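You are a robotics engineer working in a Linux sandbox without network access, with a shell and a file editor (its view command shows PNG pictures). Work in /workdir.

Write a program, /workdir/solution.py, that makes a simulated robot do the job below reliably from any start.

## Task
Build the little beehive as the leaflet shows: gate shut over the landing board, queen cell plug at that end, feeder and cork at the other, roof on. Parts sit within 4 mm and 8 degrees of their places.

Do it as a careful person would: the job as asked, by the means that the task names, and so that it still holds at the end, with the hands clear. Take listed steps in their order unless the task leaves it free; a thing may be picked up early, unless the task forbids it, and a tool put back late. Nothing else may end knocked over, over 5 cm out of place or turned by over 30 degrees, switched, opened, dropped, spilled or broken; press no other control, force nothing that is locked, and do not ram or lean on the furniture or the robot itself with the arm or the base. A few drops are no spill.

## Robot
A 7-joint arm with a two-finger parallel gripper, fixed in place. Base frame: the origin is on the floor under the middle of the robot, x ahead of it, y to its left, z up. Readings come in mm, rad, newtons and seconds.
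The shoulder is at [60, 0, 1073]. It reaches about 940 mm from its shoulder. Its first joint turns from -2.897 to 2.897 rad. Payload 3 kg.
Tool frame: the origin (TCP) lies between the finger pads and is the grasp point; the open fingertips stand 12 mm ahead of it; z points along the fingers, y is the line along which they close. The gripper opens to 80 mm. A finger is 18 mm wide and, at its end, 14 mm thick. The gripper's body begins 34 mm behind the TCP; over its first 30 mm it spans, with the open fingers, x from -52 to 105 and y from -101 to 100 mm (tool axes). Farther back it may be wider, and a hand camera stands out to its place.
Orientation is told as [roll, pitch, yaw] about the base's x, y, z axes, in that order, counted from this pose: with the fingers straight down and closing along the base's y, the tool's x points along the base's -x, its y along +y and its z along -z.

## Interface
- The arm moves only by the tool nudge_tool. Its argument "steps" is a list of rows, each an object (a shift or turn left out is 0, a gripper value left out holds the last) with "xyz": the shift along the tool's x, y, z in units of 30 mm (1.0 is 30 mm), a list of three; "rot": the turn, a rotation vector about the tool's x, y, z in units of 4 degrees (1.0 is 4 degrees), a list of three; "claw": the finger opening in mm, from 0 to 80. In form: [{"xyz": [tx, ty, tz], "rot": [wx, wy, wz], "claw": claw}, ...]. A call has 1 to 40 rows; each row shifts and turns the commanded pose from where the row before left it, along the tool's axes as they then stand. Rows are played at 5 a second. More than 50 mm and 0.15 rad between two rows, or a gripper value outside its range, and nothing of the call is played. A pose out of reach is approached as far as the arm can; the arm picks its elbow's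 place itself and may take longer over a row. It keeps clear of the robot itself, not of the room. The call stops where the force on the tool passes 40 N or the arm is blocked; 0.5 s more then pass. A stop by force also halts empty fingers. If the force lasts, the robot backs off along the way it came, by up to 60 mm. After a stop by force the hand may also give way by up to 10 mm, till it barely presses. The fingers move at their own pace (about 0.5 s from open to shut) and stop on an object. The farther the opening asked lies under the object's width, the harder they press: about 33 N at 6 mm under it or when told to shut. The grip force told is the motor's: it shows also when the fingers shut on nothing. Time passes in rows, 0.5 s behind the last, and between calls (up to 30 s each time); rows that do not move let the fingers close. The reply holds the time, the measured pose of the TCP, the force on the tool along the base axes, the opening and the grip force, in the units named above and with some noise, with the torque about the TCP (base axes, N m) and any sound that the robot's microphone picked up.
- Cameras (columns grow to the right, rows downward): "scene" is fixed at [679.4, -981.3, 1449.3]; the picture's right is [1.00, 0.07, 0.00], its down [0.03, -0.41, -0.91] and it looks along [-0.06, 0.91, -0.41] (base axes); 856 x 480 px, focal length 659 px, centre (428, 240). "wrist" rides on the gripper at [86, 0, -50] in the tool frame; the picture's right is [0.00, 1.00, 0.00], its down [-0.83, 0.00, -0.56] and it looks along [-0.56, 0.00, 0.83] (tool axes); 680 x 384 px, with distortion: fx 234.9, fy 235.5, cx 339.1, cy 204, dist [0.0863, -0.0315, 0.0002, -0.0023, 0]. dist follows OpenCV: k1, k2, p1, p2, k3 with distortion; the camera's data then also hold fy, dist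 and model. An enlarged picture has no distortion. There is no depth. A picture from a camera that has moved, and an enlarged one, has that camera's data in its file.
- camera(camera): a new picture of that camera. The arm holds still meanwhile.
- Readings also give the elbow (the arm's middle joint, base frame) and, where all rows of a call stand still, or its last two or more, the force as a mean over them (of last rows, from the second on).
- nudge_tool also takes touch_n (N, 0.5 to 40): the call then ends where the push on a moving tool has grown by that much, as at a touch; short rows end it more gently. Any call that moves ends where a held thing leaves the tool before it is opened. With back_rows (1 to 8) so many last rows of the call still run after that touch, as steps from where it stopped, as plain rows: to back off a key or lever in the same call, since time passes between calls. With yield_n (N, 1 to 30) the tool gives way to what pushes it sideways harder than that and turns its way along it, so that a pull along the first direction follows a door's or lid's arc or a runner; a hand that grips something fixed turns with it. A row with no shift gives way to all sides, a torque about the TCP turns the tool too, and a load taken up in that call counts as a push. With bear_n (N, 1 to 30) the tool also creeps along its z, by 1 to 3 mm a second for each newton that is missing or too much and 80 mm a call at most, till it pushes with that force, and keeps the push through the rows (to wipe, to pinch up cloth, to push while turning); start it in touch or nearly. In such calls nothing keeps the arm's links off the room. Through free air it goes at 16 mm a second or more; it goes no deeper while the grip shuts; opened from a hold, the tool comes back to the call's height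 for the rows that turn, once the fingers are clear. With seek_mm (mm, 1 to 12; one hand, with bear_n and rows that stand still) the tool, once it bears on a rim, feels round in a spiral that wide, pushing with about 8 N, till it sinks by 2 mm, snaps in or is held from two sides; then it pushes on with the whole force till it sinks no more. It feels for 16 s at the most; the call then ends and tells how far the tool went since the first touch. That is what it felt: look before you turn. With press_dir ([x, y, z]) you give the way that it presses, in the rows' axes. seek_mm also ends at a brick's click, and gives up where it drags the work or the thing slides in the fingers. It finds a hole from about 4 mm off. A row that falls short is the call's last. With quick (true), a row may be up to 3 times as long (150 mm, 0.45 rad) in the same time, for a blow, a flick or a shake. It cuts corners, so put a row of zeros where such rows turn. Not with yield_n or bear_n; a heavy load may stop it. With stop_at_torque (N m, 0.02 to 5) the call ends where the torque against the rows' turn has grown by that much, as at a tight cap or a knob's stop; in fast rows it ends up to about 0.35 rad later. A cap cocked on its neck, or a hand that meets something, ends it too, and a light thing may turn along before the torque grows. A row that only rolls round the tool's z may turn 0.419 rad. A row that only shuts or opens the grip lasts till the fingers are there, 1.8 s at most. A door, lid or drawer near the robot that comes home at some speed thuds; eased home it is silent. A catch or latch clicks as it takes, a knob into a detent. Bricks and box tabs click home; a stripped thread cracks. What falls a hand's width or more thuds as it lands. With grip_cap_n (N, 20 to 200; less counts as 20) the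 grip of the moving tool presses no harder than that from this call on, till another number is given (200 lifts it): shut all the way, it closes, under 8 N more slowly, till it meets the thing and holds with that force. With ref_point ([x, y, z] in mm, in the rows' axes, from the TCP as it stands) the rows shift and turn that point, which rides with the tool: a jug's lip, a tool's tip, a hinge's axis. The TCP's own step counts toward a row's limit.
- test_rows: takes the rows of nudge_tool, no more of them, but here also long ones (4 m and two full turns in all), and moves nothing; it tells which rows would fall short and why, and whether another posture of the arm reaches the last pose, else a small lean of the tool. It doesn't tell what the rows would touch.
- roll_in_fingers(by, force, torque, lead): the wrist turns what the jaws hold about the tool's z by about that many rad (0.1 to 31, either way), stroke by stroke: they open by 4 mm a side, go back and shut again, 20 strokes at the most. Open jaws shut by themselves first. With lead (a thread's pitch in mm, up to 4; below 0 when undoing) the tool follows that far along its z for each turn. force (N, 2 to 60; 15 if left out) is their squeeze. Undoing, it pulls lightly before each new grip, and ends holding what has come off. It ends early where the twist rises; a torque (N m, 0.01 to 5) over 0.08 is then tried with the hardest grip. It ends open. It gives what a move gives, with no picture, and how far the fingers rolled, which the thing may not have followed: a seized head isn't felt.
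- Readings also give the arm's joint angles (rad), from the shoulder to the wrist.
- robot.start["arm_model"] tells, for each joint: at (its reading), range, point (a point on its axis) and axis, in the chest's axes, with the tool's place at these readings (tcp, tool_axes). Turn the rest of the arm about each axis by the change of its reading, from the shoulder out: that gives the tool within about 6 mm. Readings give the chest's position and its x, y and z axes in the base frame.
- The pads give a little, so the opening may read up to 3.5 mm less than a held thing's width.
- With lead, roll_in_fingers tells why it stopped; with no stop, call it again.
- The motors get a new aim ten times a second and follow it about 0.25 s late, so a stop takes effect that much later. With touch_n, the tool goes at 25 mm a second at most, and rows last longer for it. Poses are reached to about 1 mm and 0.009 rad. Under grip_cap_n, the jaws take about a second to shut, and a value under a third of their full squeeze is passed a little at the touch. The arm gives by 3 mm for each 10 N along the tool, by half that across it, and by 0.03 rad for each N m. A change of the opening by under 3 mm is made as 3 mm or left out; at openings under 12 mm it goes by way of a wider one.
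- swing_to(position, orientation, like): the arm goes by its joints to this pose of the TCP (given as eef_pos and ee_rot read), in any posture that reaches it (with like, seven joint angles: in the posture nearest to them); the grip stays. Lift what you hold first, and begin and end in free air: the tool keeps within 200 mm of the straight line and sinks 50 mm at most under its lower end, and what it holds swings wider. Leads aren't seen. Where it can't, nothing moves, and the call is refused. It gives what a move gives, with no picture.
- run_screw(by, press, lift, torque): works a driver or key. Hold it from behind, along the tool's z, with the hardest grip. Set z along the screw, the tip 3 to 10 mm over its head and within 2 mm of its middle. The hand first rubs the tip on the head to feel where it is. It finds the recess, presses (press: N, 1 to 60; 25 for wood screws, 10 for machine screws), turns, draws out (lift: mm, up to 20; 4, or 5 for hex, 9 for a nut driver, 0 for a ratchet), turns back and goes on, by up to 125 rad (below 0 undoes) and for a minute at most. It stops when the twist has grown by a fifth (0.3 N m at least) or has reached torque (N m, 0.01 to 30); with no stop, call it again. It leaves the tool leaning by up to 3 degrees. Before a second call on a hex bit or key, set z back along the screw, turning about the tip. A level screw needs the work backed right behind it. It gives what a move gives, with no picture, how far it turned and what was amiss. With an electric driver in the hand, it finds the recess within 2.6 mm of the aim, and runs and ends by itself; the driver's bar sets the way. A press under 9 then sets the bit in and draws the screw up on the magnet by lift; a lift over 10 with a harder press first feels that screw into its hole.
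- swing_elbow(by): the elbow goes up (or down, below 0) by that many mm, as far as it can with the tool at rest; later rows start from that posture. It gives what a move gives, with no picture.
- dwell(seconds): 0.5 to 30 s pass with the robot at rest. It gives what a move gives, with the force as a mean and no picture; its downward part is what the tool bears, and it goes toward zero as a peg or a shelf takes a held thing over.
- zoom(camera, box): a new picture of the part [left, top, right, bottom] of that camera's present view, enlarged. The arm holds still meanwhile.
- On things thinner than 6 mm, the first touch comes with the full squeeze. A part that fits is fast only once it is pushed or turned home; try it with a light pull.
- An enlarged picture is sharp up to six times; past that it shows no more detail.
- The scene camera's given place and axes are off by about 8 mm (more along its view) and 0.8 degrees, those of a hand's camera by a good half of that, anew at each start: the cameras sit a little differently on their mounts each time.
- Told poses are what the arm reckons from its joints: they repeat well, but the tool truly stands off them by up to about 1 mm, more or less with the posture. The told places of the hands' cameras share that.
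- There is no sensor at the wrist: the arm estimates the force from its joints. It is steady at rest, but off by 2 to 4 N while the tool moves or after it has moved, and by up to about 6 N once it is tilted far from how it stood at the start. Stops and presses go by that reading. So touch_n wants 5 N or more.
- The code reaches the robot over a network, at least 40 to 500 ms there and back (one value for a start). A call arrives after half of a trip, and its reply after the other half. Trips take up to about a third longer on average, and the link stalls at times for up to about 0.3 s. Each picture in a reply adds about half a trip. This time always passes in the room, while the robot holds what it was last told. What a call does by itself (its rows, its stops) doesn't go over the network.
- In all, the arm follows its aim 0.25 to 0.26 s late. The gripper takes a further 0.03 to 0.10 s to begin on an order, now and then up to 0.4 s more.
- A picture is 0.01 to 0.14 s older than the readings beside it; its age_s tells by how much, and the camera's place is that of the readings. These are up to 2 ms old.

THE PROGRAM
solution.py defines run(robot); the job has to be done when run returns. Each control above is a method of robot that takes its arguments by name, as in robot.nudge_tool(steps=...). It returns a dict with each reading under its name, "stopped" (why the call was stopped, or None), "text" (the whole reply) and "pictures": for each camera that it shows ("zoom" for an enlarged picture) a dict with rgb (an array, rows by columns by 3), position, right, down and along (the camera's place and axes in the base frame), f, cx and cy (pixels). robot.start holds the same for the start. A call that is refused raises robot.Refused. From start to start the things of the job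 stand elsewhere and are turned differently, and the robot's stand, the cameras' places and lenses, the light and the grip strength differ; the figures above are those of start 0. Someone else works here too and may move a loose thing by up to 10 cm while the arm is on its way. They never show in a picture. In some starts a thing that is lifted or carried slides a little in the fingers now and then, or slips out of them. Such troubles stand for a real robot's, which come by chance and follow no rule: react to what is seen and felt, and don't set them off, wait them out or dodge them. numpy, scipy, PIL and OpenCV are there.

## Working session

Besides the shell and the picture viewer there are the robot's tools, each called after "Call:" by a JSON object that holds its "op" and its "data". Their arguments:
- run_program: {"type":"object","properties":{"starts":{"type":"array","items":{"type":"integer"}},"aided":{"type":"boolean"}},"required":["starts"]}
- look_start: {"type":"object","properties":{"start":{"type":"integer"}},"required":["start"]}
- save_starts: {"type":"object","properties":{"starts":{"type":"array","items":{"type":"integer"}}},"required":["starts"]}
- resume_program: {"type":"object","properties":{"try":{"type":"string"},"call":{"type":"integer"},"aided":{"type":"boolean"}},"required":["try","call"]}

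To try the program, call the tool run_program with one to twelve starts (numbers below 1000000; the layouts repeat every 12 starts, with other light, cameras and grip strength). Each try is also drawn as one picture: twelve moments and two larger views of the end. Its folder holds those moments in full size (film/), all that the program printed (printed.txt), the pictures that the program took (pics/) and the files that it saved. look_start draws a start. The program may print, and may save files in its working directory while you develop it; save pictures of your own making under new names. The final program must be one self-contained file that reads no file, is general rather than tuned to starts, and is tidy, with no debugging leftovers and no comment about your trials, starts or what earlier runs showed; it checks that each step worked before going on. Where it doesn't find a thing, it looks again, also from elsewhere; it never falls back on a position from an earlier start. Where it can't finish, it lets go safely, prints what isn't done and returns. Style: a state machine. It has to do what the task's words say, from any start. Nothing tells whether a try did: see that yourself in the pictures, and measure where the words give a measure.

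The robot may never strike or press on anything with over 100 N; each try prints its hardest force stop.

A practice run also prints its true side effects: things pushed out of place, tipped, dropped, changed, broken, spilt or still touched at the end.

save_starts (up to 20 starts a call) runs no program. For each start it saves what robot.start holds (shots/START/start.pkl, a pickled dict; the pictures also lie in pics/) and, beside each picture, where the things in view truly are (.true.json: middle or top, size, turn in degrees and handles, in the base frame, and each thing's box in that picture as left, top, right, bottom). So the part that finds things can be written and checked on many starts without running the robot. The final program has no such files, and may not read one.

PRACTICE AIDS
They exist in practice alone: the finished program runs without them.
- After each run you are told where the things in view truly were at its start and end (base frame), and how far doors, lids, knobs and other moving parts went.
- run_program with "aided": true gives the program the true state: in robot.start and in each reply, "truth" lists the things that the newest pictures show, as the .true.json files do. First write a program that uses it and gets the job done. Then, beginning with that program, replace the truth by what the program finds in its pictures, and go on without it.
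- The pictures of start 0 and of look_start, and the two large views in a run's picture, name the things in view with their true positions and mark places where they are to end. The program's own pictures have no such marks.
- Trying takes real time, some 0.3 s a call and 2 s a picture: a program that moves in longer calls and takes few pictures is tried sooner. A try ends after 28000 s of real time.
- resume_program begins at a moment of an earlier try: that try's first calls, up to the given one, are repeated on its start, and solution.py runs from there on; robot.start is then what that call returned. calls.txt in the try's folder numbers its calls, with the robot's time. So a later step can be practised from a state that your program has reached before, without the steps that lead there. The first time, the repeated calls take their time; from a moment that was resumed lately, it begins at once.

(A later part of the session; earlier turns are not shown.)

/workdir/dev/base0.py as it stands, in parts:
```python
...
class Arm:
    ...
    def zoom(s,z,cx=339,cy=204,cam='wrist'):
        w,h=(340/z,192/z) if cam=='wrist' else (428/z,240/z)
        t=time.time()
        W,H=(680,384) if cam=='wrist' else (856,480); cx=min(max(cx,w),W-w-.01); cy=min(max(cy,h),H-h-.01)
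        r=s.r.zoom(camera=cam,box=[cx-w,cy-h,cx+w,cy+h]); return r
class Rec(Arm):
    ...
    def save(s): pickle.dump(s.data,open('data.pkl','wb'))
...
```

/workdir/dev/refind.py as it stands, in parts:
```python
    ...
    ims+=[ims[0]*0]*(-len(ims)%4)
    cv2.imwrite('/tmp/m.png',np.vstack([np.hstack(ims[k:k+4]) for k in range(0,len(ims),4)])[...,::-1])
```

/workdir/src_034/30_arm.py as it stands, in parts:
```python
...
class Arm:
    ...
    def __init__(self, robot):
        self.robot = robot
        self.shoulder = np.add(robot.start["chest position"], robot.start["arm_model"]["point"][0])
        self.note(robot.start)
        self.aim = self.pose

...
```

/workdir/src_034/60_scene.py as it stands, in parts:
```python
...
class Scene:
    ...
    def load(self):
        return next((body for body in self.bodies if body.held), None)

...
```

Call:
{"op": "run_program", "data": {"starts": [132,133,134,135,136,137,138,139,140,141,142,143]}}

```text
start 132: the program ran to its end; ended at 983 s after 611 calls; force stops 0; side effects: none; picture: runs/034_start132/film.png
truly, at the start (base frame, mm): hive floor middle [561.0, 330.0, 816.0], turned 138.0 degrees; notched side wall middle [385.0, 442.0, 790.0], turned -45.0 degrees; notched side wall middle [435.0, 491.0, 790.0], turned -45.0 degrees; blue end wall middle [484.0, 541.0, 804.0], turned -45.0 degrees; entrance wall middle [322.0, 378.0, 804.0], turned -45.0 degrees; wax frame middle [212.0, 516.0, 782.0], turned -45.0 degrees; wax frame middle [258.0, 562.0, 782.0], turned -45.0 degrees; wax frame middle [304.0, 608.0, 782.0], turned -45.0 degrees; red feeder middle [578.0, 576.0, 782.0], turned 152.0 degrees; entrance gate middle [546.0, 170.0, 758.0], turned 125.0 degrees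; cover board middle [752.0, 325.0, 748.0], turned 49.0 degrees; cover board middle [733.0, 103.0, 748.0], turned -43.0 degrees; queen cell plug middle [624.0, 75.0, 750.0], turned 152.0 degrees; cork stopper middle [697.0, 4.0, 773.0], turned -45.0 degrees; hive roof middle [891.0, 187.0, 766.0], turned -114.0 degrees
truly, at the end (base frame, mm): hive floor middle [564.0, 331.0, 816.0], turned 139.0 degrees; notched side wall middle [604.0, 276.0, 814.0], turned -131.0 degrees; blue end wall middle [505.0, 263.0, 828.0], turned -41.0 degrees; entrance gate middle [613.0, 387.0, 809.0], turned 139.0 degrees; cover board middle [535.0, 298.0, 864.0], turned 138.0 degrees; cover board middle [573.0, 343.0, 864.0], turned -41.0 degrees; hive roof middle [555.0, 319.0, 897.0], turned -41.0 degrees; leaflet middle [789.0, 600.0, 873.0], turned -50.0 degrees
The hive is built.

start 133: the program ran to its end; ended at 847 s after 565 calls; force stops 0; side effects: none; picture: runs/034_start133/film.png
truly, at the start (base frame, mm): hive floor middle [546.0, 502.0, 816.0], turned 133.0 degrees; notched side wall middle [315.0, 513.0, 790.0], turned -45.0 degrees; notched side wall middle [364.0, 562.0, 790.0], turned -45.0 degrees; blue end wall middle [414.0, 612.0, 804.0], turned -45.0 degrees; entrance wall middle [251.0, 449.0, 804.0], turned -45.0 degrees; wax frame middle [141.0, 587.0, 782.0], turned -45.0 degrees; wax frame middle [187.0, 633.0, 782.0], turned -45.0 degrees; wax frame middle [233.0, 679.0, 782.0], turned -45.0 degrees; red feeder middle [361.0, 796.0, 782.0], turned 46.0 degrees; entrance gate middle [422.0, 303.0, 745.0], turned 102.0 degrees; cover board middle [604.0, 321.0, 748.0], turned 12.0 degrees; cover board middle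 [713.0, 121.0, 748.0], turned -25.0 degrees; queen cell plug middle [504.0, 255.0, 750.0], turned -117.0 degrees; cork stopper middle [626.0, 74.0, 773.0], turned -45.0 degrees; hive roof middle [890.0, 319.0, 766.0], turned -120.0 degrees
truly, at the end (base frame, mm): hive floor middle [550.0, 505.0, 816.0], turned 133.0 degrees; notched side wall middle [585.0, 447.0, 814.0], turned 43.0 degrees; blue end wall middle [485.0, 443.0, 828.0], turned -47.0 degrees; cover board middle [561.0, 514.0, 864.0], turned 133.0 degrees; cover board middle [518.0, 475.0, 864.0], turned 133.0 degrees; hive roof middle [537.0, 495.0, 897.0], turned -47.0 degrees; leaflet middle [716.0, 677.0, 873.0], turned -41.0 degrees
The hive is built.

start 134: the program ran to its end; ended at 1114 s after 582 calls; force stops 0; side effects: none; picture: runs/034_start134/film.png
truly, at the start (base frame, mm): hive floor middle [491.0, 392.0, 816.0], turned 125.0 degrees; notched side wall middle [315.0, 513.0, 790.0], turned -45.0 degrees; notched side wall middle [364.0, 562.0, 790.0], turned -45.0 degrees; blue end wall middle [414.0, 612.0, 804.0], turned -45.0 degrees; entrance wall middle [251.0, 449.0, 804.0], turned -45.0 degrees; wax frame middle [141.0, 587.0, 782.0], turned -45.0 degrees; wax frame middle [187.0, 633.0, 782.0], turned -45.0 degrees; wax frame middle [233.0, 679.0, 782.0], turned -45.0 degrees; red feeder middle [367.0, 839.0, 782.0], turned 175.0 degrees; entrance gate middle [410.0, 208.0, 745.0], turned -123.0 degrees; cover board middle [629.0, 274.0, 748.0], turned -144.0 degrees; cover board middle [680.0, 106.0, 748.0], turned 138.0 degrees; queen cell plug middle [497.0, 175.0, 750.0], turned 105.0 degrees; cork stopper middle [626.0,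 74.0, 773.0], turned -45.0 degrees; hive roof middle [836.0, 241.0, 766.0], turned 42.0 degrees
truly, at the end (base frame, mm): hive floor middle [495.0, 394.0, 816.0], turned 125.0 degrees; notched side wall middle [520.0, 332.0, 814.0], turned -145.0 degrees; blue end wall middle [422.0, 342.0, 828.0], turned -55.0 degrees; cover board middle [459.0, 369.0, 864.0], turned -55.0 degrees; cover board middle [506.0, 402.0, 864.0], turned 125.0 degrees; hive roof middle [481.0, 387.0, 897.0], turned 125.0 degrees; leaflet middle [631.0, 637.0, 873.0], turned -55.0 degrees
The hive is built.

start 135: the program ran to its end; ended at 1058 s after 647 calls; force stops 0; side effects: none; picture: runs/034_start135/film.png
truly, at the start (base frame, mm): hive floor middle [593.0, 309.0, 816.0], turned -43.0 degrees; notched side wall middle [421.0, 407.0, 790.0], turned -45.0 degrees; notched side wall middle [470.0, 456.0, 790.0], turned -45.0 degrees; blue end wall middle [520.0, 506.0, 804.0], turned -45.0 degrees; entrance wall middle [357.0, 343.0, 804.0], turned -45.0 degrees; wax frame middle [247.0, 481.0, 782.0], turned -45.0 degrees; wax frame middle [293.0, 527.0, 782.0], turned -45.0 degrees; wax frame middle [339.0, 573.0, 782.0], turned -45.0 degrees; red feeder middle [521.0, 683.0, 782.0], turned -63.0 degrees; entrance gate middle [676.0, 123.0, 745.0], turned 54.0 degrees; cover board middle [780.0, 259.0, 748.0], turned 47.0 degrees; cover board middle [817.0, 43.0, 748.0], turned -52.0 degrees; queen cell plug middle [534.0, 156.0, 750.0], turned 77.0 degrees; cork stopper middle [732.0, -32.0, 773.0], turned -45.0 degrees; hive roof middle [917.0, 177.0, 766.0], turned -54.0 degrees
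truly, at the end (base frame, mm): hive floor middle [592.0, 308.0, 816.0], turned -43.0 degrees; notched side wall middle [651.0, 273.0, 814.0], turned -133.0 degrees; entrance wall middle [550.0, 261.0, 828.0], turned -43.0 degrees; entrance gate middle [541.0, 252.0, 809.0], turned -43.0 degrees; cover board middle [623.0, 339.0, 864.0], turned 137.0 degrees; cover board middle [582.0, 296.0, 864.0], turned -43.0 degrees; hive roof middle [602.0, 318.0, 897.0], turned -43.0 degrees; leaflet middle [817.0, 549.0, 873.0], turned -43.0 degrees
The hive is built.

start 136: the program ran to its end; ended at 1230 s after 710 calls; force stops 3, the hardest at 40 N; side effects: none; picture: runs/034_start136/film.png
truly, at the start (base frame, mm): hive floor middle [522.0, 311.0, 816.0], turned -43.0 degrees; notched side wall middle [385.0, 442.0, 790.0], turned -45.0 degrees; notched side wall middle [435.0, 491.0, 790.0], turned -45.0 degrees; blue end wall middle [484.0, 541.0, 804.0], turned -45.0 degrees; entrance wall middle [322.0, 378.0, 804.0], turned -45.0 degrees; wax frame middle [212.0, 516.0, 782.0], turned -45.0 degrees; wax frame middle [258.0, 562.0, 782.0], turned -45.0 degrees; wax frame middle [304.0, 608.0, 782.0], turned -45.0 degrees; red feeder middle [389.0, 726.0, 782.0], turned 120.0 degrees; entrance gate middle [552.0, 142.0, 785.0], turned -45.0 degrees; cover board middle [693.0, 244.0, 748.0], turned 40.0 degrees; cover board middle [758.0, 42.0, 748.0], turned -37.0 degrees; queen cell plug middle [578.0, 189.0, 750.0], turned -175.0 degrees; cork stopper middle [697.0, 4.0, 773.0], turned -45.0 degrees; hive roof middle [924.0, 161.0, 766.0], turned -60.0 degrees
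truly, at the end (base frame, mm): hive floor middle [522.0, 308.0, 816.0], turned -43.0 degrees; notched side wall middle [580.0, 274.0, 814.0], turned -133.0 degrees; entrance wall middle [479.0, 262.0, 828.0], turned -43.0 degrees; entrance gate middle [471.0, 253.0, 809.0], turned -42.0 degrees; cover board middle [512.0, 297.0, 864.0], turned 137.0 degrees; cover board middle [552.0, 341.0, 864.0], turned -43.0 degrees; hive roof middle [533.0, 318.0, 897.0], turned -42.0 degrees; leaflet middle [766.0, 556.0, 873.0], turned -55.0 degrees
The hive is built.

start 137: the program ran to its end; ended at 1001 s after 596 calls; force stops 0; side effects: none; picture: runs/034_start137/film.png
truly, at the start (base frame, mm): hive floor middle [471.0, 363.0, 816.0], turned -46.0 degrees; notched side wall middle [350.0, 477.0, 790.0], turned -45.0 degrees; notched side wall middle [400.0, 527.0, 790.0], turned -45.0 degrees; blue end wall middle [449.0, 576.0, 804.0], turned -45.0 degrees; entrance wall middle [286.0, 414.0, 804.0], turned -45.0 degrees; wax frame middle [177.0, 552.0, 782.0], turned -45.0 degrees; wax frame middle [223.0, 598.0, 782.0], turned -45.0 degrees; wax frame middle [269.0, 643.0, 782.0], turned -45.0 degrees; red feeder middle [381.0, 735.0, 782.0], turned -171.0 degrees; entrance gate middle [589.0, 206.0, 745.0], turned 115.0 degrees; cover board middle [630.0, 315.0, 748.0], turned 58.0 degrees; cover board middle [688.0, 156.0, 748.0], turned -45.0 degrees; queen cell plug middle [575.0, 85.0, 750.0], turned -136.0 degrees; cork stopper middle [661.0, 39.0, 773.0], turned -45.0 degrees; hive roof middle [905.0, 221.0, 766.0], turned 21.0 degrees
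truly, at the end (base frame, mm): hive floor middle [471.0, 360.0, 816.0], turned -46.0 degrees; notched side wall middle [527.0, 322.0, 814.0], turned -136.0 degrees; entrance wall middle [425.0, 316.0, 828.0], turned -46.0 degrees; entrance gate middle [416.0, 308.0, 809.0], turned -46.0 degrees; cover board middle [504.0, 391.0, 864.0], turned 133.0 degrees; cover board middle [462.0, 349.0, 864.0], turned -46.0 degrees; hive roof middle [482.0, 370.0, 897.0], turned 134.0 degrees; leaflet middle [678.0, 597.0, 873.0], turned -43.0 degrees
The hive is built.

start 138: the program ran to its end; ended at 1010 s after 579 calls; force stops 0; side effects: none; picture: runs/034_start138/film.png
truly, at the start (base frame, mm): hive floor middle [538.0, 376.0, 816.0], turned -39.0 degrees; notched side wall middle [385.0, 513.0, 790.0], turned -45.0 degrees; notched side wall middle [435.0, 562.0, 790.0], turned -45.0 degrees; blue end wall middle [484.0, 612.0, 804.0], turned -45.0 degrees; entrance wall middle [322.0, 449.0, 804.0], turned -45.0 degrees; wax frame middle [212.0, 587.0, 782.0], turned -45.0 degrees; wax frame middle [258.0, 633.0, 782.0], turned -45.0 degrees; wax frame middle [304.0, 679.0, 782.0], turned -45.0 degrees; red feeder middle [400.0, 771.0, 782.0], turned -179.0 degrees; entrance gate middle [449.0, 237.0, 745.0], turned 88.0 degrees; cover board middle [674.0, 297.0, 748.0], turned 48.0 degrees; cover board middle [762.0, 104.0, 748.0], turned -45.0 degrees; queen cell plug middle [609.0, 148.0, 750.0], turned -95.0 degrees; cork stopper middle [697.0, 74.0, 773.0], turned -45.0 degrees; hive roof middle [851.0, 246.0, 766.0], turned 45.0 degrees
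truly, at the end (base frame, mm): hive floor middle [538.0, 377.0, 816.0], turned -40.0 degrees; notched side wall middle [598.0, 346.0, 814.0], turned -130.0 degrees; entrance wall middle [497.0, 329.0, 828.0], turned -40.0 degrees; entrance gate middle [490.0, 320.0, 809.0], turned -40.0 degrees; cover board middle [567.0, 413.0, 864.0], turned 140.0 degrees; cover board middle [528.0, 366.0, 864.0], turned 139.0 degrees; hive roof middle [548.0, 388.0, 897.0], turned 139.0 degrees
The hive is built.

start 139: the program ran to its end; ended at 1242 s after 649 calls; force stops 0; side effects: none; picture: runs/034_start139/film.png
truly, at the start (base frame, mm): hive floor middle [576.0, 298.0, 816.0], turned -61.0 degrees; notched side wall middle [421.0, 407.0, 790.0], turned -45.0 degrees; notched side wall middle [470.0, 456.0, 790.0], turned -45.0 degrees; blue end wall middle [520.0, 506.0, 804.0], turned -45.0 degrees; entrance wall middle [357.0, 343.0, 804.0], turned -45.0 degrees; wax frame middle [247.0, 481.0, 782.0], turned -45.0 degrees; wax frame middle [293.0, 527.0, 782.0], turned -45.0 degrees; wax frame middle [339.0, 573.0, 782.0], turned -45.0 degrees; red feeder middle [420.0, 707.0, 782.0], turned -109.0 degrees; entrance gate middle [433.0, 188.0, 745.0], turned -115.0 degrees; cover board middle [708.0, 199.0, 748.0], turned 47.0 degrees; cover board middle [754.0, 49.0, 748.0], turned -58.0 degrees; queen cell plug middle [560.0, 97.0, 750.0], turned -119.0 degrees; cork stopper middle [732.0, -32.0, 773.0], turned -45.0 degrees; hive roof middle [907.0, 164.0, 766.0], turned 156.0 degrees
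truly, at the end (base frame, mm): hive floor middle [576.0, 296.0, 816.0], turned -62.0 degrees; notched side wall middle [620.0, 245.0, 814.0], turned 28.0 degrees; entrance wall middle [520.0, 266.0, 828.0], turned -61.0 degrees; entrance gate middle [510.0, 260.0, 809.0], turned -61.0 degrees; cover board middle [615.0, 317.0, 864.0], turned 118.0 degrees; cover board middle [563.0, 289.0, 864.0], turned -62.0 degrees; hive roof middle [589.0, 304.0, 897.0], turned -61.0 degrees; leaflet middle [763.0, 546.0, 873.0], turned -31.0 degrees
The hive is built.

start 140: the program ran to its end; ended at 929 s after 597 calls; force stops 0; side effects: none; picture: runs/034_start140/film.png
truly, at the start (base frame, mm): hive floor middle [663.0, 384.0, 816.0], turned -134.0 degrees; notched side wall middle [421.0, 407.0, 790.0], turned -45.0 degrees; notched side wall middle [470.0, 456.0, 790.0], turned -45.0 degrees; blue end wall middle [520.0, 506.0, 804.0], turned -45.0 degrees; entrance wall middle [357.0, 343.0, 804.0], turned -45.0 degrees; wax frame middle [247.0, 481.0, 782.0], turned -45.0 degrees; wax frame middle [293.0, 527.0, 782.0], turned -45.0 degrees; wax frame middle [339.0, 573.0, 782.0], turned -45.0 degrees; red feeder middle [419.0, 663.0, 782.0], turned 125.0 degrees; entrance gate middle [513.0, 227.0, 745.0], turned -40.0 degrees; cover board middle [706.0, 157.0, 748.0], turned 47.0 degrees; cover board middle [774.0, 11.0, 748.0], turned -49.0 degrees; queen cell plug middle [591.0, 157.0, 750.0], turned -166.0 degrees; cork stopper middle [732.0, -32.0, 773.0], turned -45.0 degrees; hive roof middle [928.0, 114.0, 766.0], turned -55.0 degrees
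truly, at the end (base frame, mm): hive floor middle [660.0, 385.0, 816.0], turned -134.0 degrees; notched side wall middle [624.0, 327.0, 814.0], turned -44.0 degrees; blue end wall middle [724.0, 322.0, 828.0], turned -134.0 degrees; entrance gate middle [606.0, 437.0, 809.0], turned -134.0 degrees; cover board middle [649.0, 395.0, 864.0], turned 46.0 degrees; cover board middle [691.0, 354.0, 864.0], turned -134.0 degrees; hive roof middle [670.0, 374.0, 897.0], turned -134.0 degrees; leaflet middle [856.0, 538.0, 873.0], turned -45.0 degrees
The hive is built.

start 141: the program ran to its end; ended at 997 s after 587 calls; force stops 0; side effects: none; picture: runs/034_start141/film.png
truly, at the start (base frame, mm): hive floor middle [586.0, -35.0, 816.0], turned -89.0 degrees; notched side wall middle [585.0, 140.0, 790.0], turned -90.0 degrees; notched side wall middle [655.0, 140.0, 790.0], turned -90.0 degrees; blue end wall middle [725.0, 140.0, 804.0], turned -90.0 degrees; entrance wall middle [495.0, 140.0, 804.0], turned -90.0 degrees; wax frame middle [515.0, 315.0, 782.0], turned -90.0 degrees; wax frame middle [580.0, 315.0, 782.0], turned -90.0 degrees; wax frame middle [645.0, 315.0, 782.0], turned -90.0 degrees; red feeder middle [878.0, 372.0, 782.0], turned -34.0 degrees; entrance gate middle [561.0, -196.0, 745.0], turned 130.0 degrees; cover board middle [665.0, -212.0, 748.0], turned 24.0 degrees; cover board middle [575.0, -397.0, 748.0], turned -95.0 degrees; queen cell plug middle [523.0, -280.0, 750.0], turned 121.0 degrees; cork stopper middle [495.0, -390.0, 773.0], turned -90.0 degrees; hive roof middle [758.0, -495.0, 766.0], turned 45.0 degrees
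truly, at the end (base frame, mm): hive floor middle [585.0, -35.0, 816.0], turned -89.0 degrees; notched side wall middle [600.0, -101.0, 814.0], turned -179.0 degrees; entrance wall middle [522.0, -37.0, 828.0], turned -89.0 degrees; entrance gate middle [509.0, -37.0, 809.0], turned -89.0 degrees; cover board middle [569.0, -36.0, 864.0], turned 91.0 degrees; cover board middle [629.0, -35.0, 864.0], turned -89.0 degrees; hive roof middle [600.0, -36.0, 897.0], turned 91.0 degrees; leaflet middle [952.0, 63.0, 873.0], turned -80.0 degrees
The hive is built.

start 142: the program ran to its end; ended at 1024 s after 621 calls; force stops 0; side effects: none; picture: runs/034_start142/film.png
truly, at the start (base frame, mm): hive floor middle [618.0, 310.0, 816.0], turned -44.0 degrees; notched side wall middle [456.0, 442.0, 790.0], turned -45.0 degrees; notched side wall middle [506.0, 491.0, 790.0], turned -45.0 degrees; blue end wall middle [555.0, 541.0, 804.0], turned -45.0 degrees; entrance wall middle [392.0, 378.0, 804.0], turned -45.0 degrees; wax frame middle [283.0, 516.0, 782.0], turned -45.0 degrees; wax frame middle [329.0, 562.0, 782.0], turned -45.0 degrees; wax frame middle [375.0, 608.0, 782.0], turned -45.0 degrees; red feeder middle [543.0, 712.0, 782.0], turned -143.0 degrees; entrance gate middle [511.0, 184.0, 745.0], turned -64.0 degrees; cover board middle [765.0, 247.0, 748.0], turned 48.0 degrees; cover board middle [799.0, 79.0, 748.0], turned -45.0 degrees; queen cell plug middle [645.0, 98.0, 750.0], turned 123.0 degrees; cork stopper middle [767.0, 4.0, 773.0], turned -45.0 degrees; hive roof middle [922.0, 180.0, 766.0], turned 47.0 degrees
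truly, at the end (base frame, mm): hive floor middle [619.0, 307.0, 816.0], turned -45.0 degrees; notched side wall middle [676.0, 271.0, 814.0], turned -135.0 degrees; entrance wall middle [575.0, 262.0, 828.0], turned -45.0 degrees; entrance gate middle [566.0, 254.0, 809.0], turned -45.0 degrees; cover board middle [650.0, 339.0, 864.0], turned 135.0 degrees; cover board middle [608.0, 296.0, 864.0], turned -45.0 degrees; hive roof middle [629.0, 317.0, 897.0], turned 135.0 degrees; leaflet middle [884.0, 548.0, 873.0], turned -48.0 degrees
The hive is built.

start 143: the program ran to its end; ended at 973 s after 639 calls; force stops 0; side effects: none; picture: runs/034_start143/film.png
truly, at the start (base frame, mm): hive floor middle [491.0, 423.0, 816.0], turned 128.0 degrees; notched side wall middle [350.0, 548.0, 790.0], turned -45.0 degrees; notched side wall middle [400.0, 598.0, 790.0], turned -45.0 degrees; blue end wall middle [449.0, 647.0, 804.0], turned -45.0 degrees; entrance wall middle [286.0, 484.0, 804.0], turned -45.0 degrees; wax frame middle [177.0, 622.0, 782.0], turned -45.0 degrees; wax frame middle [223.0, 668.0, 782.0], turned -45.0 degrees; wax frame middle [269.0, 714.0, 782.0], turned -45.0 degrees; red feeder middle [398.0, 769.0, 782.0], turned 137.0 degrees; entrance gate middle [576.0, 292.0, 745.0], turned 117.0 degrees; cover board middle [696.0, 382.0, 748.0], turned 48.0 degrees; cover board middle [723.0, 175.0, 748.0], turned -45.0 degrees; queen cell plug middle [578.0, 191.0, 750.0], turned -31.0 degrees; cork stopper middle [661.0, 110.0, 773.0], turned -45.0 degrees; hive roof middle [913.0, 274.0, 766.0], turned 87.0 degrees
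truly, at the end (base frame, mm): hive floor middle [494.0, 425.0, 816.0], turned 129.0 degrees; notched side wall middle [524.0, 365.0, 814.0], turned -141.0 degrees; blue end wall middle [424.0, 369.0, 828.0], turned -51.0 degrees; cover board middle [460.0, 398.0, 864.0], turned 129.0 degrees; cover board middle [507.0, 434.0, 864.0], turned -51.0 degrees; hive roof middle [483.0, 415.0, 897.0], turned 129.0 degrees; leaflet middle [714.0, 706.0, 873.0], turned -49.0 degrees
The hive is built.
```

```bash
cd /workdir; ls runs/034_start136 runs/034_start136/film | tr '\n' ' '; ls runs/034_start136/pics | tail -4; cat runs/034_start136/printed.txt | head; grep -v -E "s (nudge_tool|zoom|swing_elbow|test_rows)$" runs/034_start136/calls.txt | head; cat dev/pic.py; tail -75 runs/034_start136/calls.txt | awk '{printf "%s:%s:%s ", $1,$2,substr($4,1,4)}'
```

```text
runs/034_start136: calls.txt film film.png pics printed.txt solution.py  runs/034_start136/film: 00_0s.png 01_36s.png 02_100s.png 03_149s.png 04_213s.png 05_299s.png 06_413s.png 07_573s.png 08_791s.png 09_938s.png 10_1105s.png 11_1230s.png 762_zoom.json
762_zoom.png
765_zoom.json
765_zoom.png
The hive is built.
import sys,glob
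def pic(run,call):
    d=glob.glob('/workdir/runs/%s*'%run)[0]
    z=[int(l.split()[0]) for l in open(d+'/calls.txt') if 'zoom' in l]
    return sorted(glob.glob(d+'/pics/*_zoom.png'))[z.index(call)]
if __name__=='__main__': print(*[pic(sys.argv[1],int(c)) for c in sys.argv[2:]])
636:1110.0:zoom 637:1111.2:nudg 638:1111.3:zoom 639:1112.5:nudg 640:1112.7:zoom 641:1115.3:nudg 642:1116.3:nudg 643:1117.6:nudg 644:1118.8:nudg 645:1120.0:nudg 646:1121.4:nudg 647:1121.5:zoom 648:1124.8:nudg 649:1124.9:zoom 650:1132.9:nudg 651:1136.3:nudg 652:1136.4:zoom 653:1137.7:nudg 654:1140.4:nudg 655:1141.7:nudg 656:1142.6:nudg 657:1143.2:nudg 658:1144.4:nudg 659:1145.7:nudg 660:1147.3:nudg 661:1147.4:zoom 662:1153.2:nudg 663:1154.8:nudg 664:1155.0:zoom 665:1156.3:nudg 666:1160.0:nudg 667:1161.2:nudg 668:1164.2:nudg 669:1165.1:nudg 670:1166.2:nudg 671:1167.9:nudg 672:1169.5:nudg 673:1169.7:zoom 674:1174.9:nudg 675:1176.4:nudg 676:1176.5:zoom 677:1177.8:nudg 678:1181.9:nudg 679:1183.2:nudg 680:1187.0:nudg 681:1187.8:nudg 682:1188.8:nudg 683:1190.1:nudg 684:1191.5:nudg 685:1191.6:zoom 686:1192.0:test 687:1193.1:nudg 688:1197.9:nudg 689:1198.0:zoom 690:1199.3:nudg 691:1202.0:nudg 692:1203.0:nudg 693:1204.5:nudg 694:1204.6:zoom 695:1209.3:nudg 696:1210.2:swin 697:1211.2:nudg 698:1211.4:zoom 699:1212.5:nudg 700:1212.7:zoom 701:1216.2:nudg 702:1217.7:nudg 703:1218.9:nudg 704:1220.2:nudg 705:1221.2:nudg 706:1222.5:nudg 707:1222.6:zoom 708:1226.5:nudg 709:1226.7:zoom 710:1229.8:nudg 
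```

View /workdir/runs/034_start136/film.png

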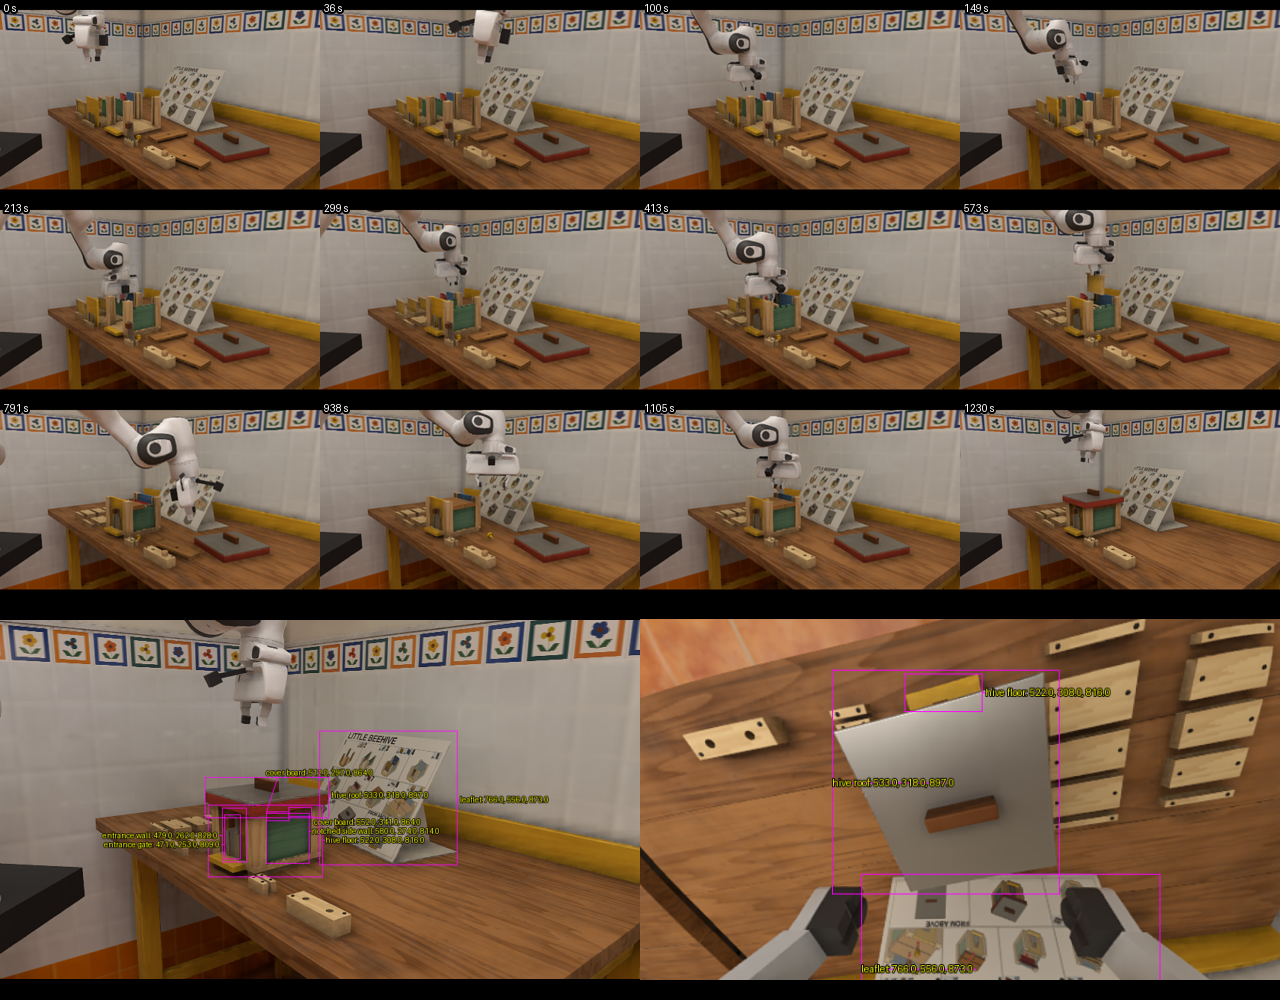

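```bash
cd /workdir; grep -n -A42 "STATE locate roof" runs/032_start124/log.txt | grep -v elbow | cut -c1-250 | head -40; echo; grep -h -E "  drag |dragged" runs/03[123]_*/log.txt | cut -d']' -f2- | cut -c1-110 | paste - - | grep roof | awk '{$1="";print}' | cut -c1-150 | sort -k3 | head -50
```

```text
415:[598 1557s] STATE locate roof
416-[598 1557s] STATE plan roof
417-[598 1562s] STATE drag roof
418-[598 1562s]   drag roof [ 10.54 817.71 781.13   0.    -0.17   0.  ] [-37.61 -21.4    0.  ]
421-[602 1570s]   sight roof 1.23 [-0.3  -0.   -0.17 -0.06  0.01 -0.05]
422-[604 1572s]   stop: stopped in row 4: the force on the tool passed its limit at 40 N (the readings are from after the stop); the commanded pose is now the measured one [ 0.2 -0.7  0.6]
423-[604 1572s]   off [ 10.54 817.71 771.13   0.    -0.17   0.  ] [ -2.64  -0.23 -12.3   -0.14  -0.31  -0.17] [ 15.  66. 119.] [ 0.27  1.23 -0.17  0.9   0.21  0.84 -0.08]
424-[605 1573s]   stop: stopped in row 1: the force on the tool passed its limit at 40 N (the readings are from after the stop); the commanded pose is now the measured one [-0.6  0.7 -0.5]
425-[605 1573s]   off [ 10.53 818.17 782.2    0.    -0.18   0.2 ] [0.02 0.2  0.3  0.11 0.11 0.  ] [ 17.  66. 119.] [ 0.27  1.23 -0.17  0.9   0.21  0.85 -0.08]
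426-[611 1580s]   sight roof 1.29 [-0.74 -3.11 -1.19 -0.01 -0.12  0.06]
427-[611 1580s]   dragged [-32.05 -17.72   0.09] [-0.01 -0.12  0.06]
428-[611 1580s] STATE plan roof
429-[611 1584s] STATE drag roof
430-[611 1584s]   drag roof [  9.78 775.49 780.08  -0.    -0.    -0.  ] [-36.67 -20.88   0.  ]
431-[614 1588s]   sight roof 1.26 [-0.04 -0.37 -0.34 -0.06  0.21 -0.02]
432-[616 1590s]   stop: stopped in row 6: the force on the tool changed by as much as was asked; the commanded pose now lies on the row's line, as far along as the tool got [-0.4 -1.8  1.6]
433-[616 1590s]   off [  9.78 775.49 770.08  -0.    -0.    -0.  ] [ -1.07  -0.75 -10.72   0.11  -0.    -0.3 ] [ 25.  74. 119.] [ 0.26  1.15 -0.16  1.    0.17  1.   -0.07]
434-[623 1598s]   sight roof 1.29 [-3.26 -3.6  -1.61  0.12 -0.28  2.79]
435-[623 1598s]   dragged [-33.56 -15.77  -0.18] [ 0.12 -0.28  2.79]
436-[623 1598s] STATE plan roof
437-[624 1598s]   route hold [   0.      0.     45.11 -179.01    0.    -18.82] tool polar [  9.08 807.02 785.37  -0.19  -0.08 113.35] berth hive [ 34.2  570.02 915.44  -0.2   -0.05 103.01]
438-[624 1598s] STATE grasp roof
439-[627 1602s]   sight roof 1.29 [-0.61 -0.77 -1.42  0.17  0.31 -0.04]
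440-[630 1606s]   gap 15.8
441-[632 1608s]   lifted 0.85 [-0.19  0.5   1.26 -0.18 -0.04 -0.02]
442-[632 1608s] STATE carry roof
443-[633 1614s] STATE insert roof
444-[635 1616s]   line 45 miss [0.19 0.57] [ 0.08 -0.47 -0.79 -0.31  0.07  0.06] merit 0.77 grip [-0.15  0.53  1.05 -0.2  -0.13 -0.14] anchor 0.00 [0. 0. 0.]
445-[636 1623s]   stop: stopped in row 14: the force on the tool changed by as much as was asked; the commanded pose now lies on the row's line, as far along as the tool got [-0.7  0.1 -3.1]
446-[636 1623s]   off [ 34.2  570.33 913.51  -0.21  -0.05 102.99] [ 1.56  0.45 -2.22  0.18 -0.1  -0.03] [241.  56. 121.] [ 0.43  0.27  0.21  2.16 -0.41  0.72 -1.46]
447-[636 1623s]   down (0, 0) height -0.5 [-0.7  0.1 -3.1]
448-[636 1623s] STATE release roof
449-[639 1625s] STATE check roof
450-[644 1630s]   confirm hive 0.79 [ 0.32  0.15 -0.07]
451-[644 1631s]   measure [1.21 1.18] [-0.05  0.23 -0.38] 0.1
452-[644 1631s] STATE choose roof
453-[644 1631s] CHECKPOINT 644 14 table 740.0
454-[644 1631s] STATE finish None

 [16.95 11.09 -0.01] [ -0.04 -0.01 -12.23] drag roof [ 7.45 781.27 779.32 0. -0. 0. ] [-54.27 5.07 0. ]
 [-10.47 -80.4 -0.04] [-0.04 0.05 -0.23] drag roof [ 9.4 784.02 780.18 -0. -0. -0. ] [-47.47 -7.52 0. ]
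 [-20.06 -6.02 -0.05] [0.04 0.05 1.78] drag roof [ 14.59 810.78 781.95 -0. -0.17 -0. ] [-54.41 -23.25 0. ]
 [-36.63 -72.09 -0.07] [ 0.21 -0.12 0.06] drag roof [ 11.61 811.99 781.96 0. -0.17 0. ] [-88.53 13.67 0. ]
 [-18.8 19.83 -0.15] [-0.15 0.18 0.21] drag roof [-34.92 771.89 779.98 0. -0. 0. ] [-40.95 40.37 0. ]
 [-36.37 -23.18 -0.17] [0.12 0.24 1.38] drag roof [ 12.76 775.54 780.48 0. -0. 0. ] [-75.46 -28.7 0. ]
 [-73.26 -29.3 -0.25] [ 0.2 -0.21 0.22] drag roof [ 20.96 819.74 781.79 0. -0.17 0. ] [-79.18 -21.34 0. ]
 [-45.5 3.91 -0.28] [ 0.1 -0.06 -0.68] drag roof [ 8.16 757.51 779.44 -0. -0. -0. ] [-50.94 -7.11 0. ]
 [-0.18 -0.5 -0.28] [-0.12 0.25 0.03] drag roof [-35.3 778.94 779.95 0. -0. 0. ] [-22.72 22.53 0. ]
 [-38.08 37.86 -0.31] [-0.14 0.05 -0.07] drag roof [ 11.74 787.02 780.03 0. -0. 0. ] [ 8.98 -50.95 0. ]
 [-40.37 -20.97 -0.35] [0.16 0.26 0.27] drag roof [ 16.84 752.36 780.09 -0. -0. -0. ] [-40.22 -27.62 0. ]
 [-83.53 11.74 -0.46] [-0.16 0.12 -1.76] drag roof [ 10.54 817.71 781.13 0. -0.17 0. ] [-37.61 -21.4 0. ]
 [ 27.13 -28.5 2.49] [ 3. -0.3 0.68] drag roof [ 17.81 812.81 781.23 0. -0.17 0. ] [-31.77 -3.82 0. ]
 [ 16. -42.7 -0.16] [-0.17 -0.04 12.51] drag roof [ 10.84 769.17 780.12 0. -0. 0. ] [-49.33 -19.02 0. ]
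 [ 16.27 -59.62 -0.03] [-0.01 0.02 6.12] drag roof [ 14.64 833.46 782.28 0. -0.26 0. ] [-58.93 -23.08 0. ]
 [-32.05 -17.72 0.09] [-0.01 -0.12 0.06] drag roof [ 9.78 775.49 780.08 -0. -0. -0. ] [-36.67 -20.88 0. ]
 [-44.31 -7.41 0.22] [-0.03 0.11 -0.12] drag roof [ 9.39 758.54 780.25 -0. -0. -0. ] [-64.29 -9.92 0. ]
 [-20.41 -12.16 0.4 ] [ 0.03 0.27 -7.5 ] drag roof [ 17.47 778.49 780.35 -0. -0. -0. ] [-46.93 -26.82 0. ]
 roof [ 10.72 777.83 780.45 -0. -0. -0. ] [-80.52 11.35 0. ] dragged [-72.08 9.58 -0.1 ] [ 0.26 -0.15 -1.46]
 roof [ 10.92 797.74 780.82 0. -0.09 0. ] [-79.13 -30.54 0. ] dragged [-75.55 -29.65 -0.56] [-0.23 0.23 -0.05]
 roof [ 11.67 783.21 780.22 0. -0. 0. ] [-57.53 4.36 0. ] dragged [-52.45 4.77 -0.14] [-0.05 0.03 -0.16]
 roof [ 11.72 815. 781.18 0. -0.17 0. ] [-84.29 -3.16 0. ] dragged [-78.74 -4.46 0.03] [-0.02 0.02 -0.1 ]
 roof [ 12.62 753.81 780.49 0. -0. 0. ] [-48.31 6.81 0. ] dragged [-43.7 7.21 -0.43] [-0.25 0.18 -0.16]
 roof [ 12.81 774.68 779.7 0. -0. 0. ] [-75.45 -28.67 0. ] dragged [-68.61 -24.79 -0.13] [-0.02 0.1 0.95]
 roof [ 14.56 815.24 781.81 0. -0.17 0. ] [-29.81 -11.64 0. ] drag gate [ 3.81 695.93 776.78 0. -0. 0.16] [10.58 4.51 0. ]
 [ 1.02 15.03 0.37] [0.69 0.06 1.26] drag roof [-35.3 778.19 779.79 0. -0. 0. ] [-22.71 22.54 0. ]
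 roof [ 15.52 797.75 781.04 0.07 -0.12 13.9 ] [-53.7 -23.11 0. ] dragged [-48.93 -26.46 0.04] [-0.14 -0.12 -1.33]
 roof [ 17.7 833.4 781.92 -0. -0.26 -0. ] [-62.22 -7.46 0. ] dragged [-55.04 -9.77 -0.21] [-0.03 0.09 -2.61]
 roof [ 18.23 769.56 780.13 0. -0. 0. ] [-50.53 -40.98 0. ] dragged [-46.23 -39.27 0.03] [ 0.04 -0.05 -0.09]
 roof [ 20.96 800.12 781.29 0. -0.09 0. ] [-48.29 -13. 0. ] dragged [-45.33 -12.25 -0.44] [0.02 0.07 0.01]
 roof [ 21.38 765.19 780.79 -0. -0. -0. ] [-62.82 -16.89 0. ] dragged [-60.7 -15.93 -0.27] [ 0.07 -0.21 -0.16]
 roof [ 7.54 808.98 781.34 0. -0.17 0. ] [-86.18 8. 0. ] dragged [-83.06 11.31 -0.13] [ 0.08 -0.15 1.53]
 roof [-34.21 803.41 781.53 0.07 -0.12 13.91] [-42.19 41.85 0. ] dragged [-38.4 40.58 -0.33] [-0.15 -0.04 1.79]
 roof [ 9.64 795.2 782.52 -0.07 -0.12 15.94] [-27.82 -15.81 0. ] dragged [-29.3 -3.53 -0.14] [-0.07 0.02 7.36]
```

```bash
cd /workdir; cat > dev/inner.py <<'EOF'
# python3 dev/inner.py RUN "x,y,yaw" ... : for each try, the check pictures of the feeder and of the cork
import sys,glob,json,numpy as np,cv2
from PIL import Image
run=sys.argv[1]; dirs=sorted(glob.glob('/workdir/runs/%s_*'%run)); tiles=[[],[]]
for d,spec in zip(dirs,sys.argv[2:]):
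    x,y,yaw=map(float,spec.split(','));c,s=np.cos(np.radians(yaw)),np.sin(np.radians(yaw))
    at=lambda v,z:np.array([x-s*(v+15),y+c*(v+15),740+z])
    cams=[(f,json.load(open(f))) for f in sorted(glob.glob(d+'/pics/*_zoom.json'))]
    def aimed(p,lo,hi):
        out=[]
        for f,j in cams:
            R=np.array([j['right'],j['down'],j['along']]);q=R@(p-j['position']);w,h=Image.open(f[:-4]+'png').size
            if lo<q[2]<hi and np.hypot(q[0],q[1])<14: out.append((f,np.hypot(q[0],q[1])))
        return out
    def kind(f,p):
        j=json.load(open(f));R=np.array([j['right'],j['down'],j['along']]);q=R@(p-j['position']);u=q[:2]/q[2]*j['f']+(j['cx'],j['cy'])
        im=np.array(Image.open(f[:-4]+'png').convert('RGB'));r=int(j['f']*85/q[2])
        return cv2.resize(cv2.getRectSubPix(im,(2*r,2*r),(float(u[0]),float(u[1]))),(250,250),interpolation=cv2.INTER_AREA)
    last=lambda L,n:[f for f,_ in L if int(f.split('/')[-1][:3])<n]
    cork=aimed(at(29.3,134),170,330); n=max(int(f.split('/')[-1][:3]) for f,_ in cork)
    cork=[f for f,e in cork if e<9][-1:] or [cork[-1][0]]
    feeder=aimed(at(45,80),220,360); feeder=[f for f,e in feeder if e<9][-1:] or [feeder[-1][0]]
    for k,(f,p) in enumerate(((feeder[0],at(0,115)),(cork[0],at(0,135)))):
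        t=kind(f,p);cv2.putText(t,d[-3:]+' '+f.split('/')[-1][:3],(3,14),0,.5,(255,255,255),2);tiles[k].append(t)
for k in (0,1):
    T=tiles[k]+[np.zeros((250,250,3),'u1')]*(-len(tiles[k])%6)
    tiles[k]=np.vstack([np.hstack(T[i:i+6]) for i in range(0,len(T),6)])
Image.fromarray(np.vstack(tiles)).save('/tmp/m.png')
EOF
python3 dev/inner.py 034 564,331,139 550,505,133 495,394,125 592,308,-43 522,308,-43 471,360,-46 538,377,-40 576,296,-62 660,385,-134 585,-35,-89 619,307,-45 494,425,129
```

```text
(no output)
```

View /tmp/m.png

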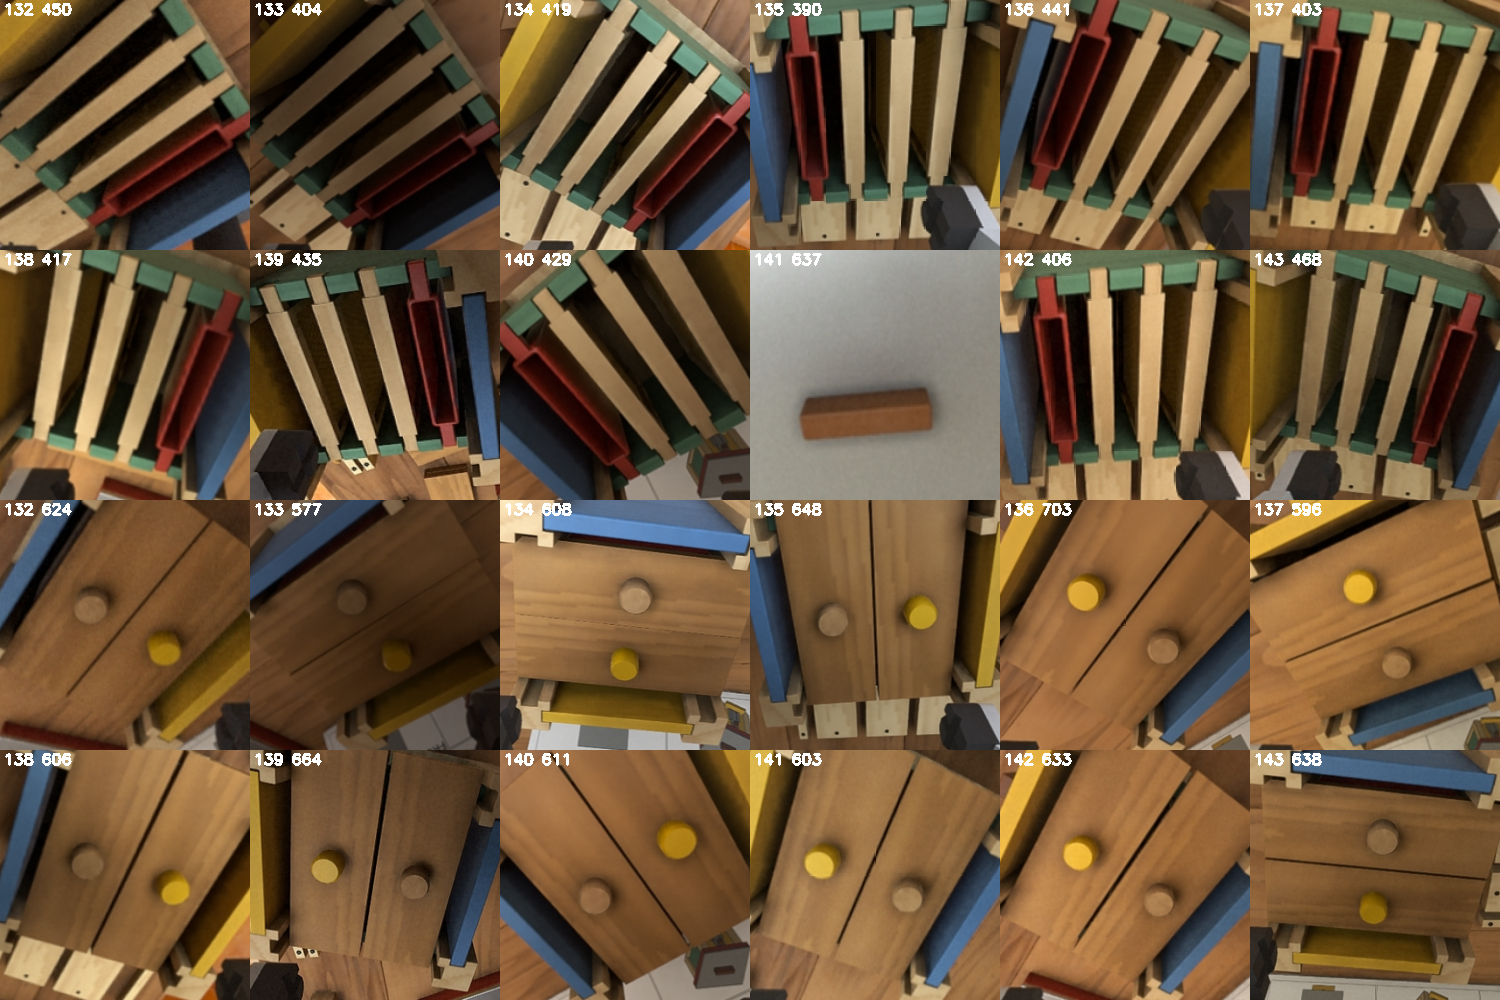

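```bash
cd /workdir; cat > dev/aimed.py <<'EOF'
# python3 dev/aimed.py "RUNDIR,x,y,yaw,v,z,lo,hi,before" ... : last picture before that number centred on the hive point (0,v,z)
import sys,glob,json,numpy as np,cv2
from PIL import Image
T=[]
for spec in sys.argv[1:]:
    d,*n=spec.split(',');x,y,yaw,v,z,lo,hi,before=map(float,n);c,s=np.cos(np.radians(yaw)),np.sin(np.radians(yaw))
    p=np.array([x-s*(v+15),y+c*(v+15),740+z]);best=None
    for f in sorted(glob.glob('/workdir/runs/%s/pics/*_zoom.json'%d)):
        j=json.load(open(f));q=np.array([j['right'],j['down'],j['along']])@(p-j['position'])
        if int(f.split('/')[-1][:3])<before and lo<q[2]<hi and np.hypot(*q[:2])<12: best=f
    im=np.array(Image.open(best[:-4]+'png').convert('RGB'));im=cv2.resize(im,(480,int(480*im.shape[0]/im.shape[1])),interpolation=cv2.INTER_AREA)
    cv2.putText(im,d[-3:]+' '+best.split('/')[-1][:3],(3,14),0,.5,(255,255,255),2);T.append(im)
T+=[T[0]*0]*(-len(T)%2);Image.fromarray(np.vstack([np.hstack(T[i:i+2]) for i in range(0,len(T),2)])).save('/tmp/m.png')
EOF
python3 dev/aimed.py 034_start141,585,-35,-89,45,80,220,360,520 034_start133,550,505,133,-90,69,200,420,330 034_start134,495,394,125,-90,69,200,420,350 034_start143,494,425,129,-90,69,200,420,390
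cat > solution.py <<'EOF'
import numpy as np
def run(robot):
    for k in range(22):
        r=robot.nudge_tool(steps=[{"xyz":[0.5/30*np.sin(.17),0,0.5/30*np.cos(.17)]},{},{}])
        print(k,np.round(r['eef_pos'],1),np.round(r['ft_force'],1),np.round(r['moment'],2),(r['stopped'] or '')[:70], r['text'][r['text'].find('sound'):][:60] if 'sound' in r['text'] else '')
        if r['stopped']:
            print(r['text']);robot.camera(camera='scene');robot.zoom(camera='scene',box=[300,120,800,400]);robot.camera(camera='wrist');break
EOF
```

```text
(no output)
```

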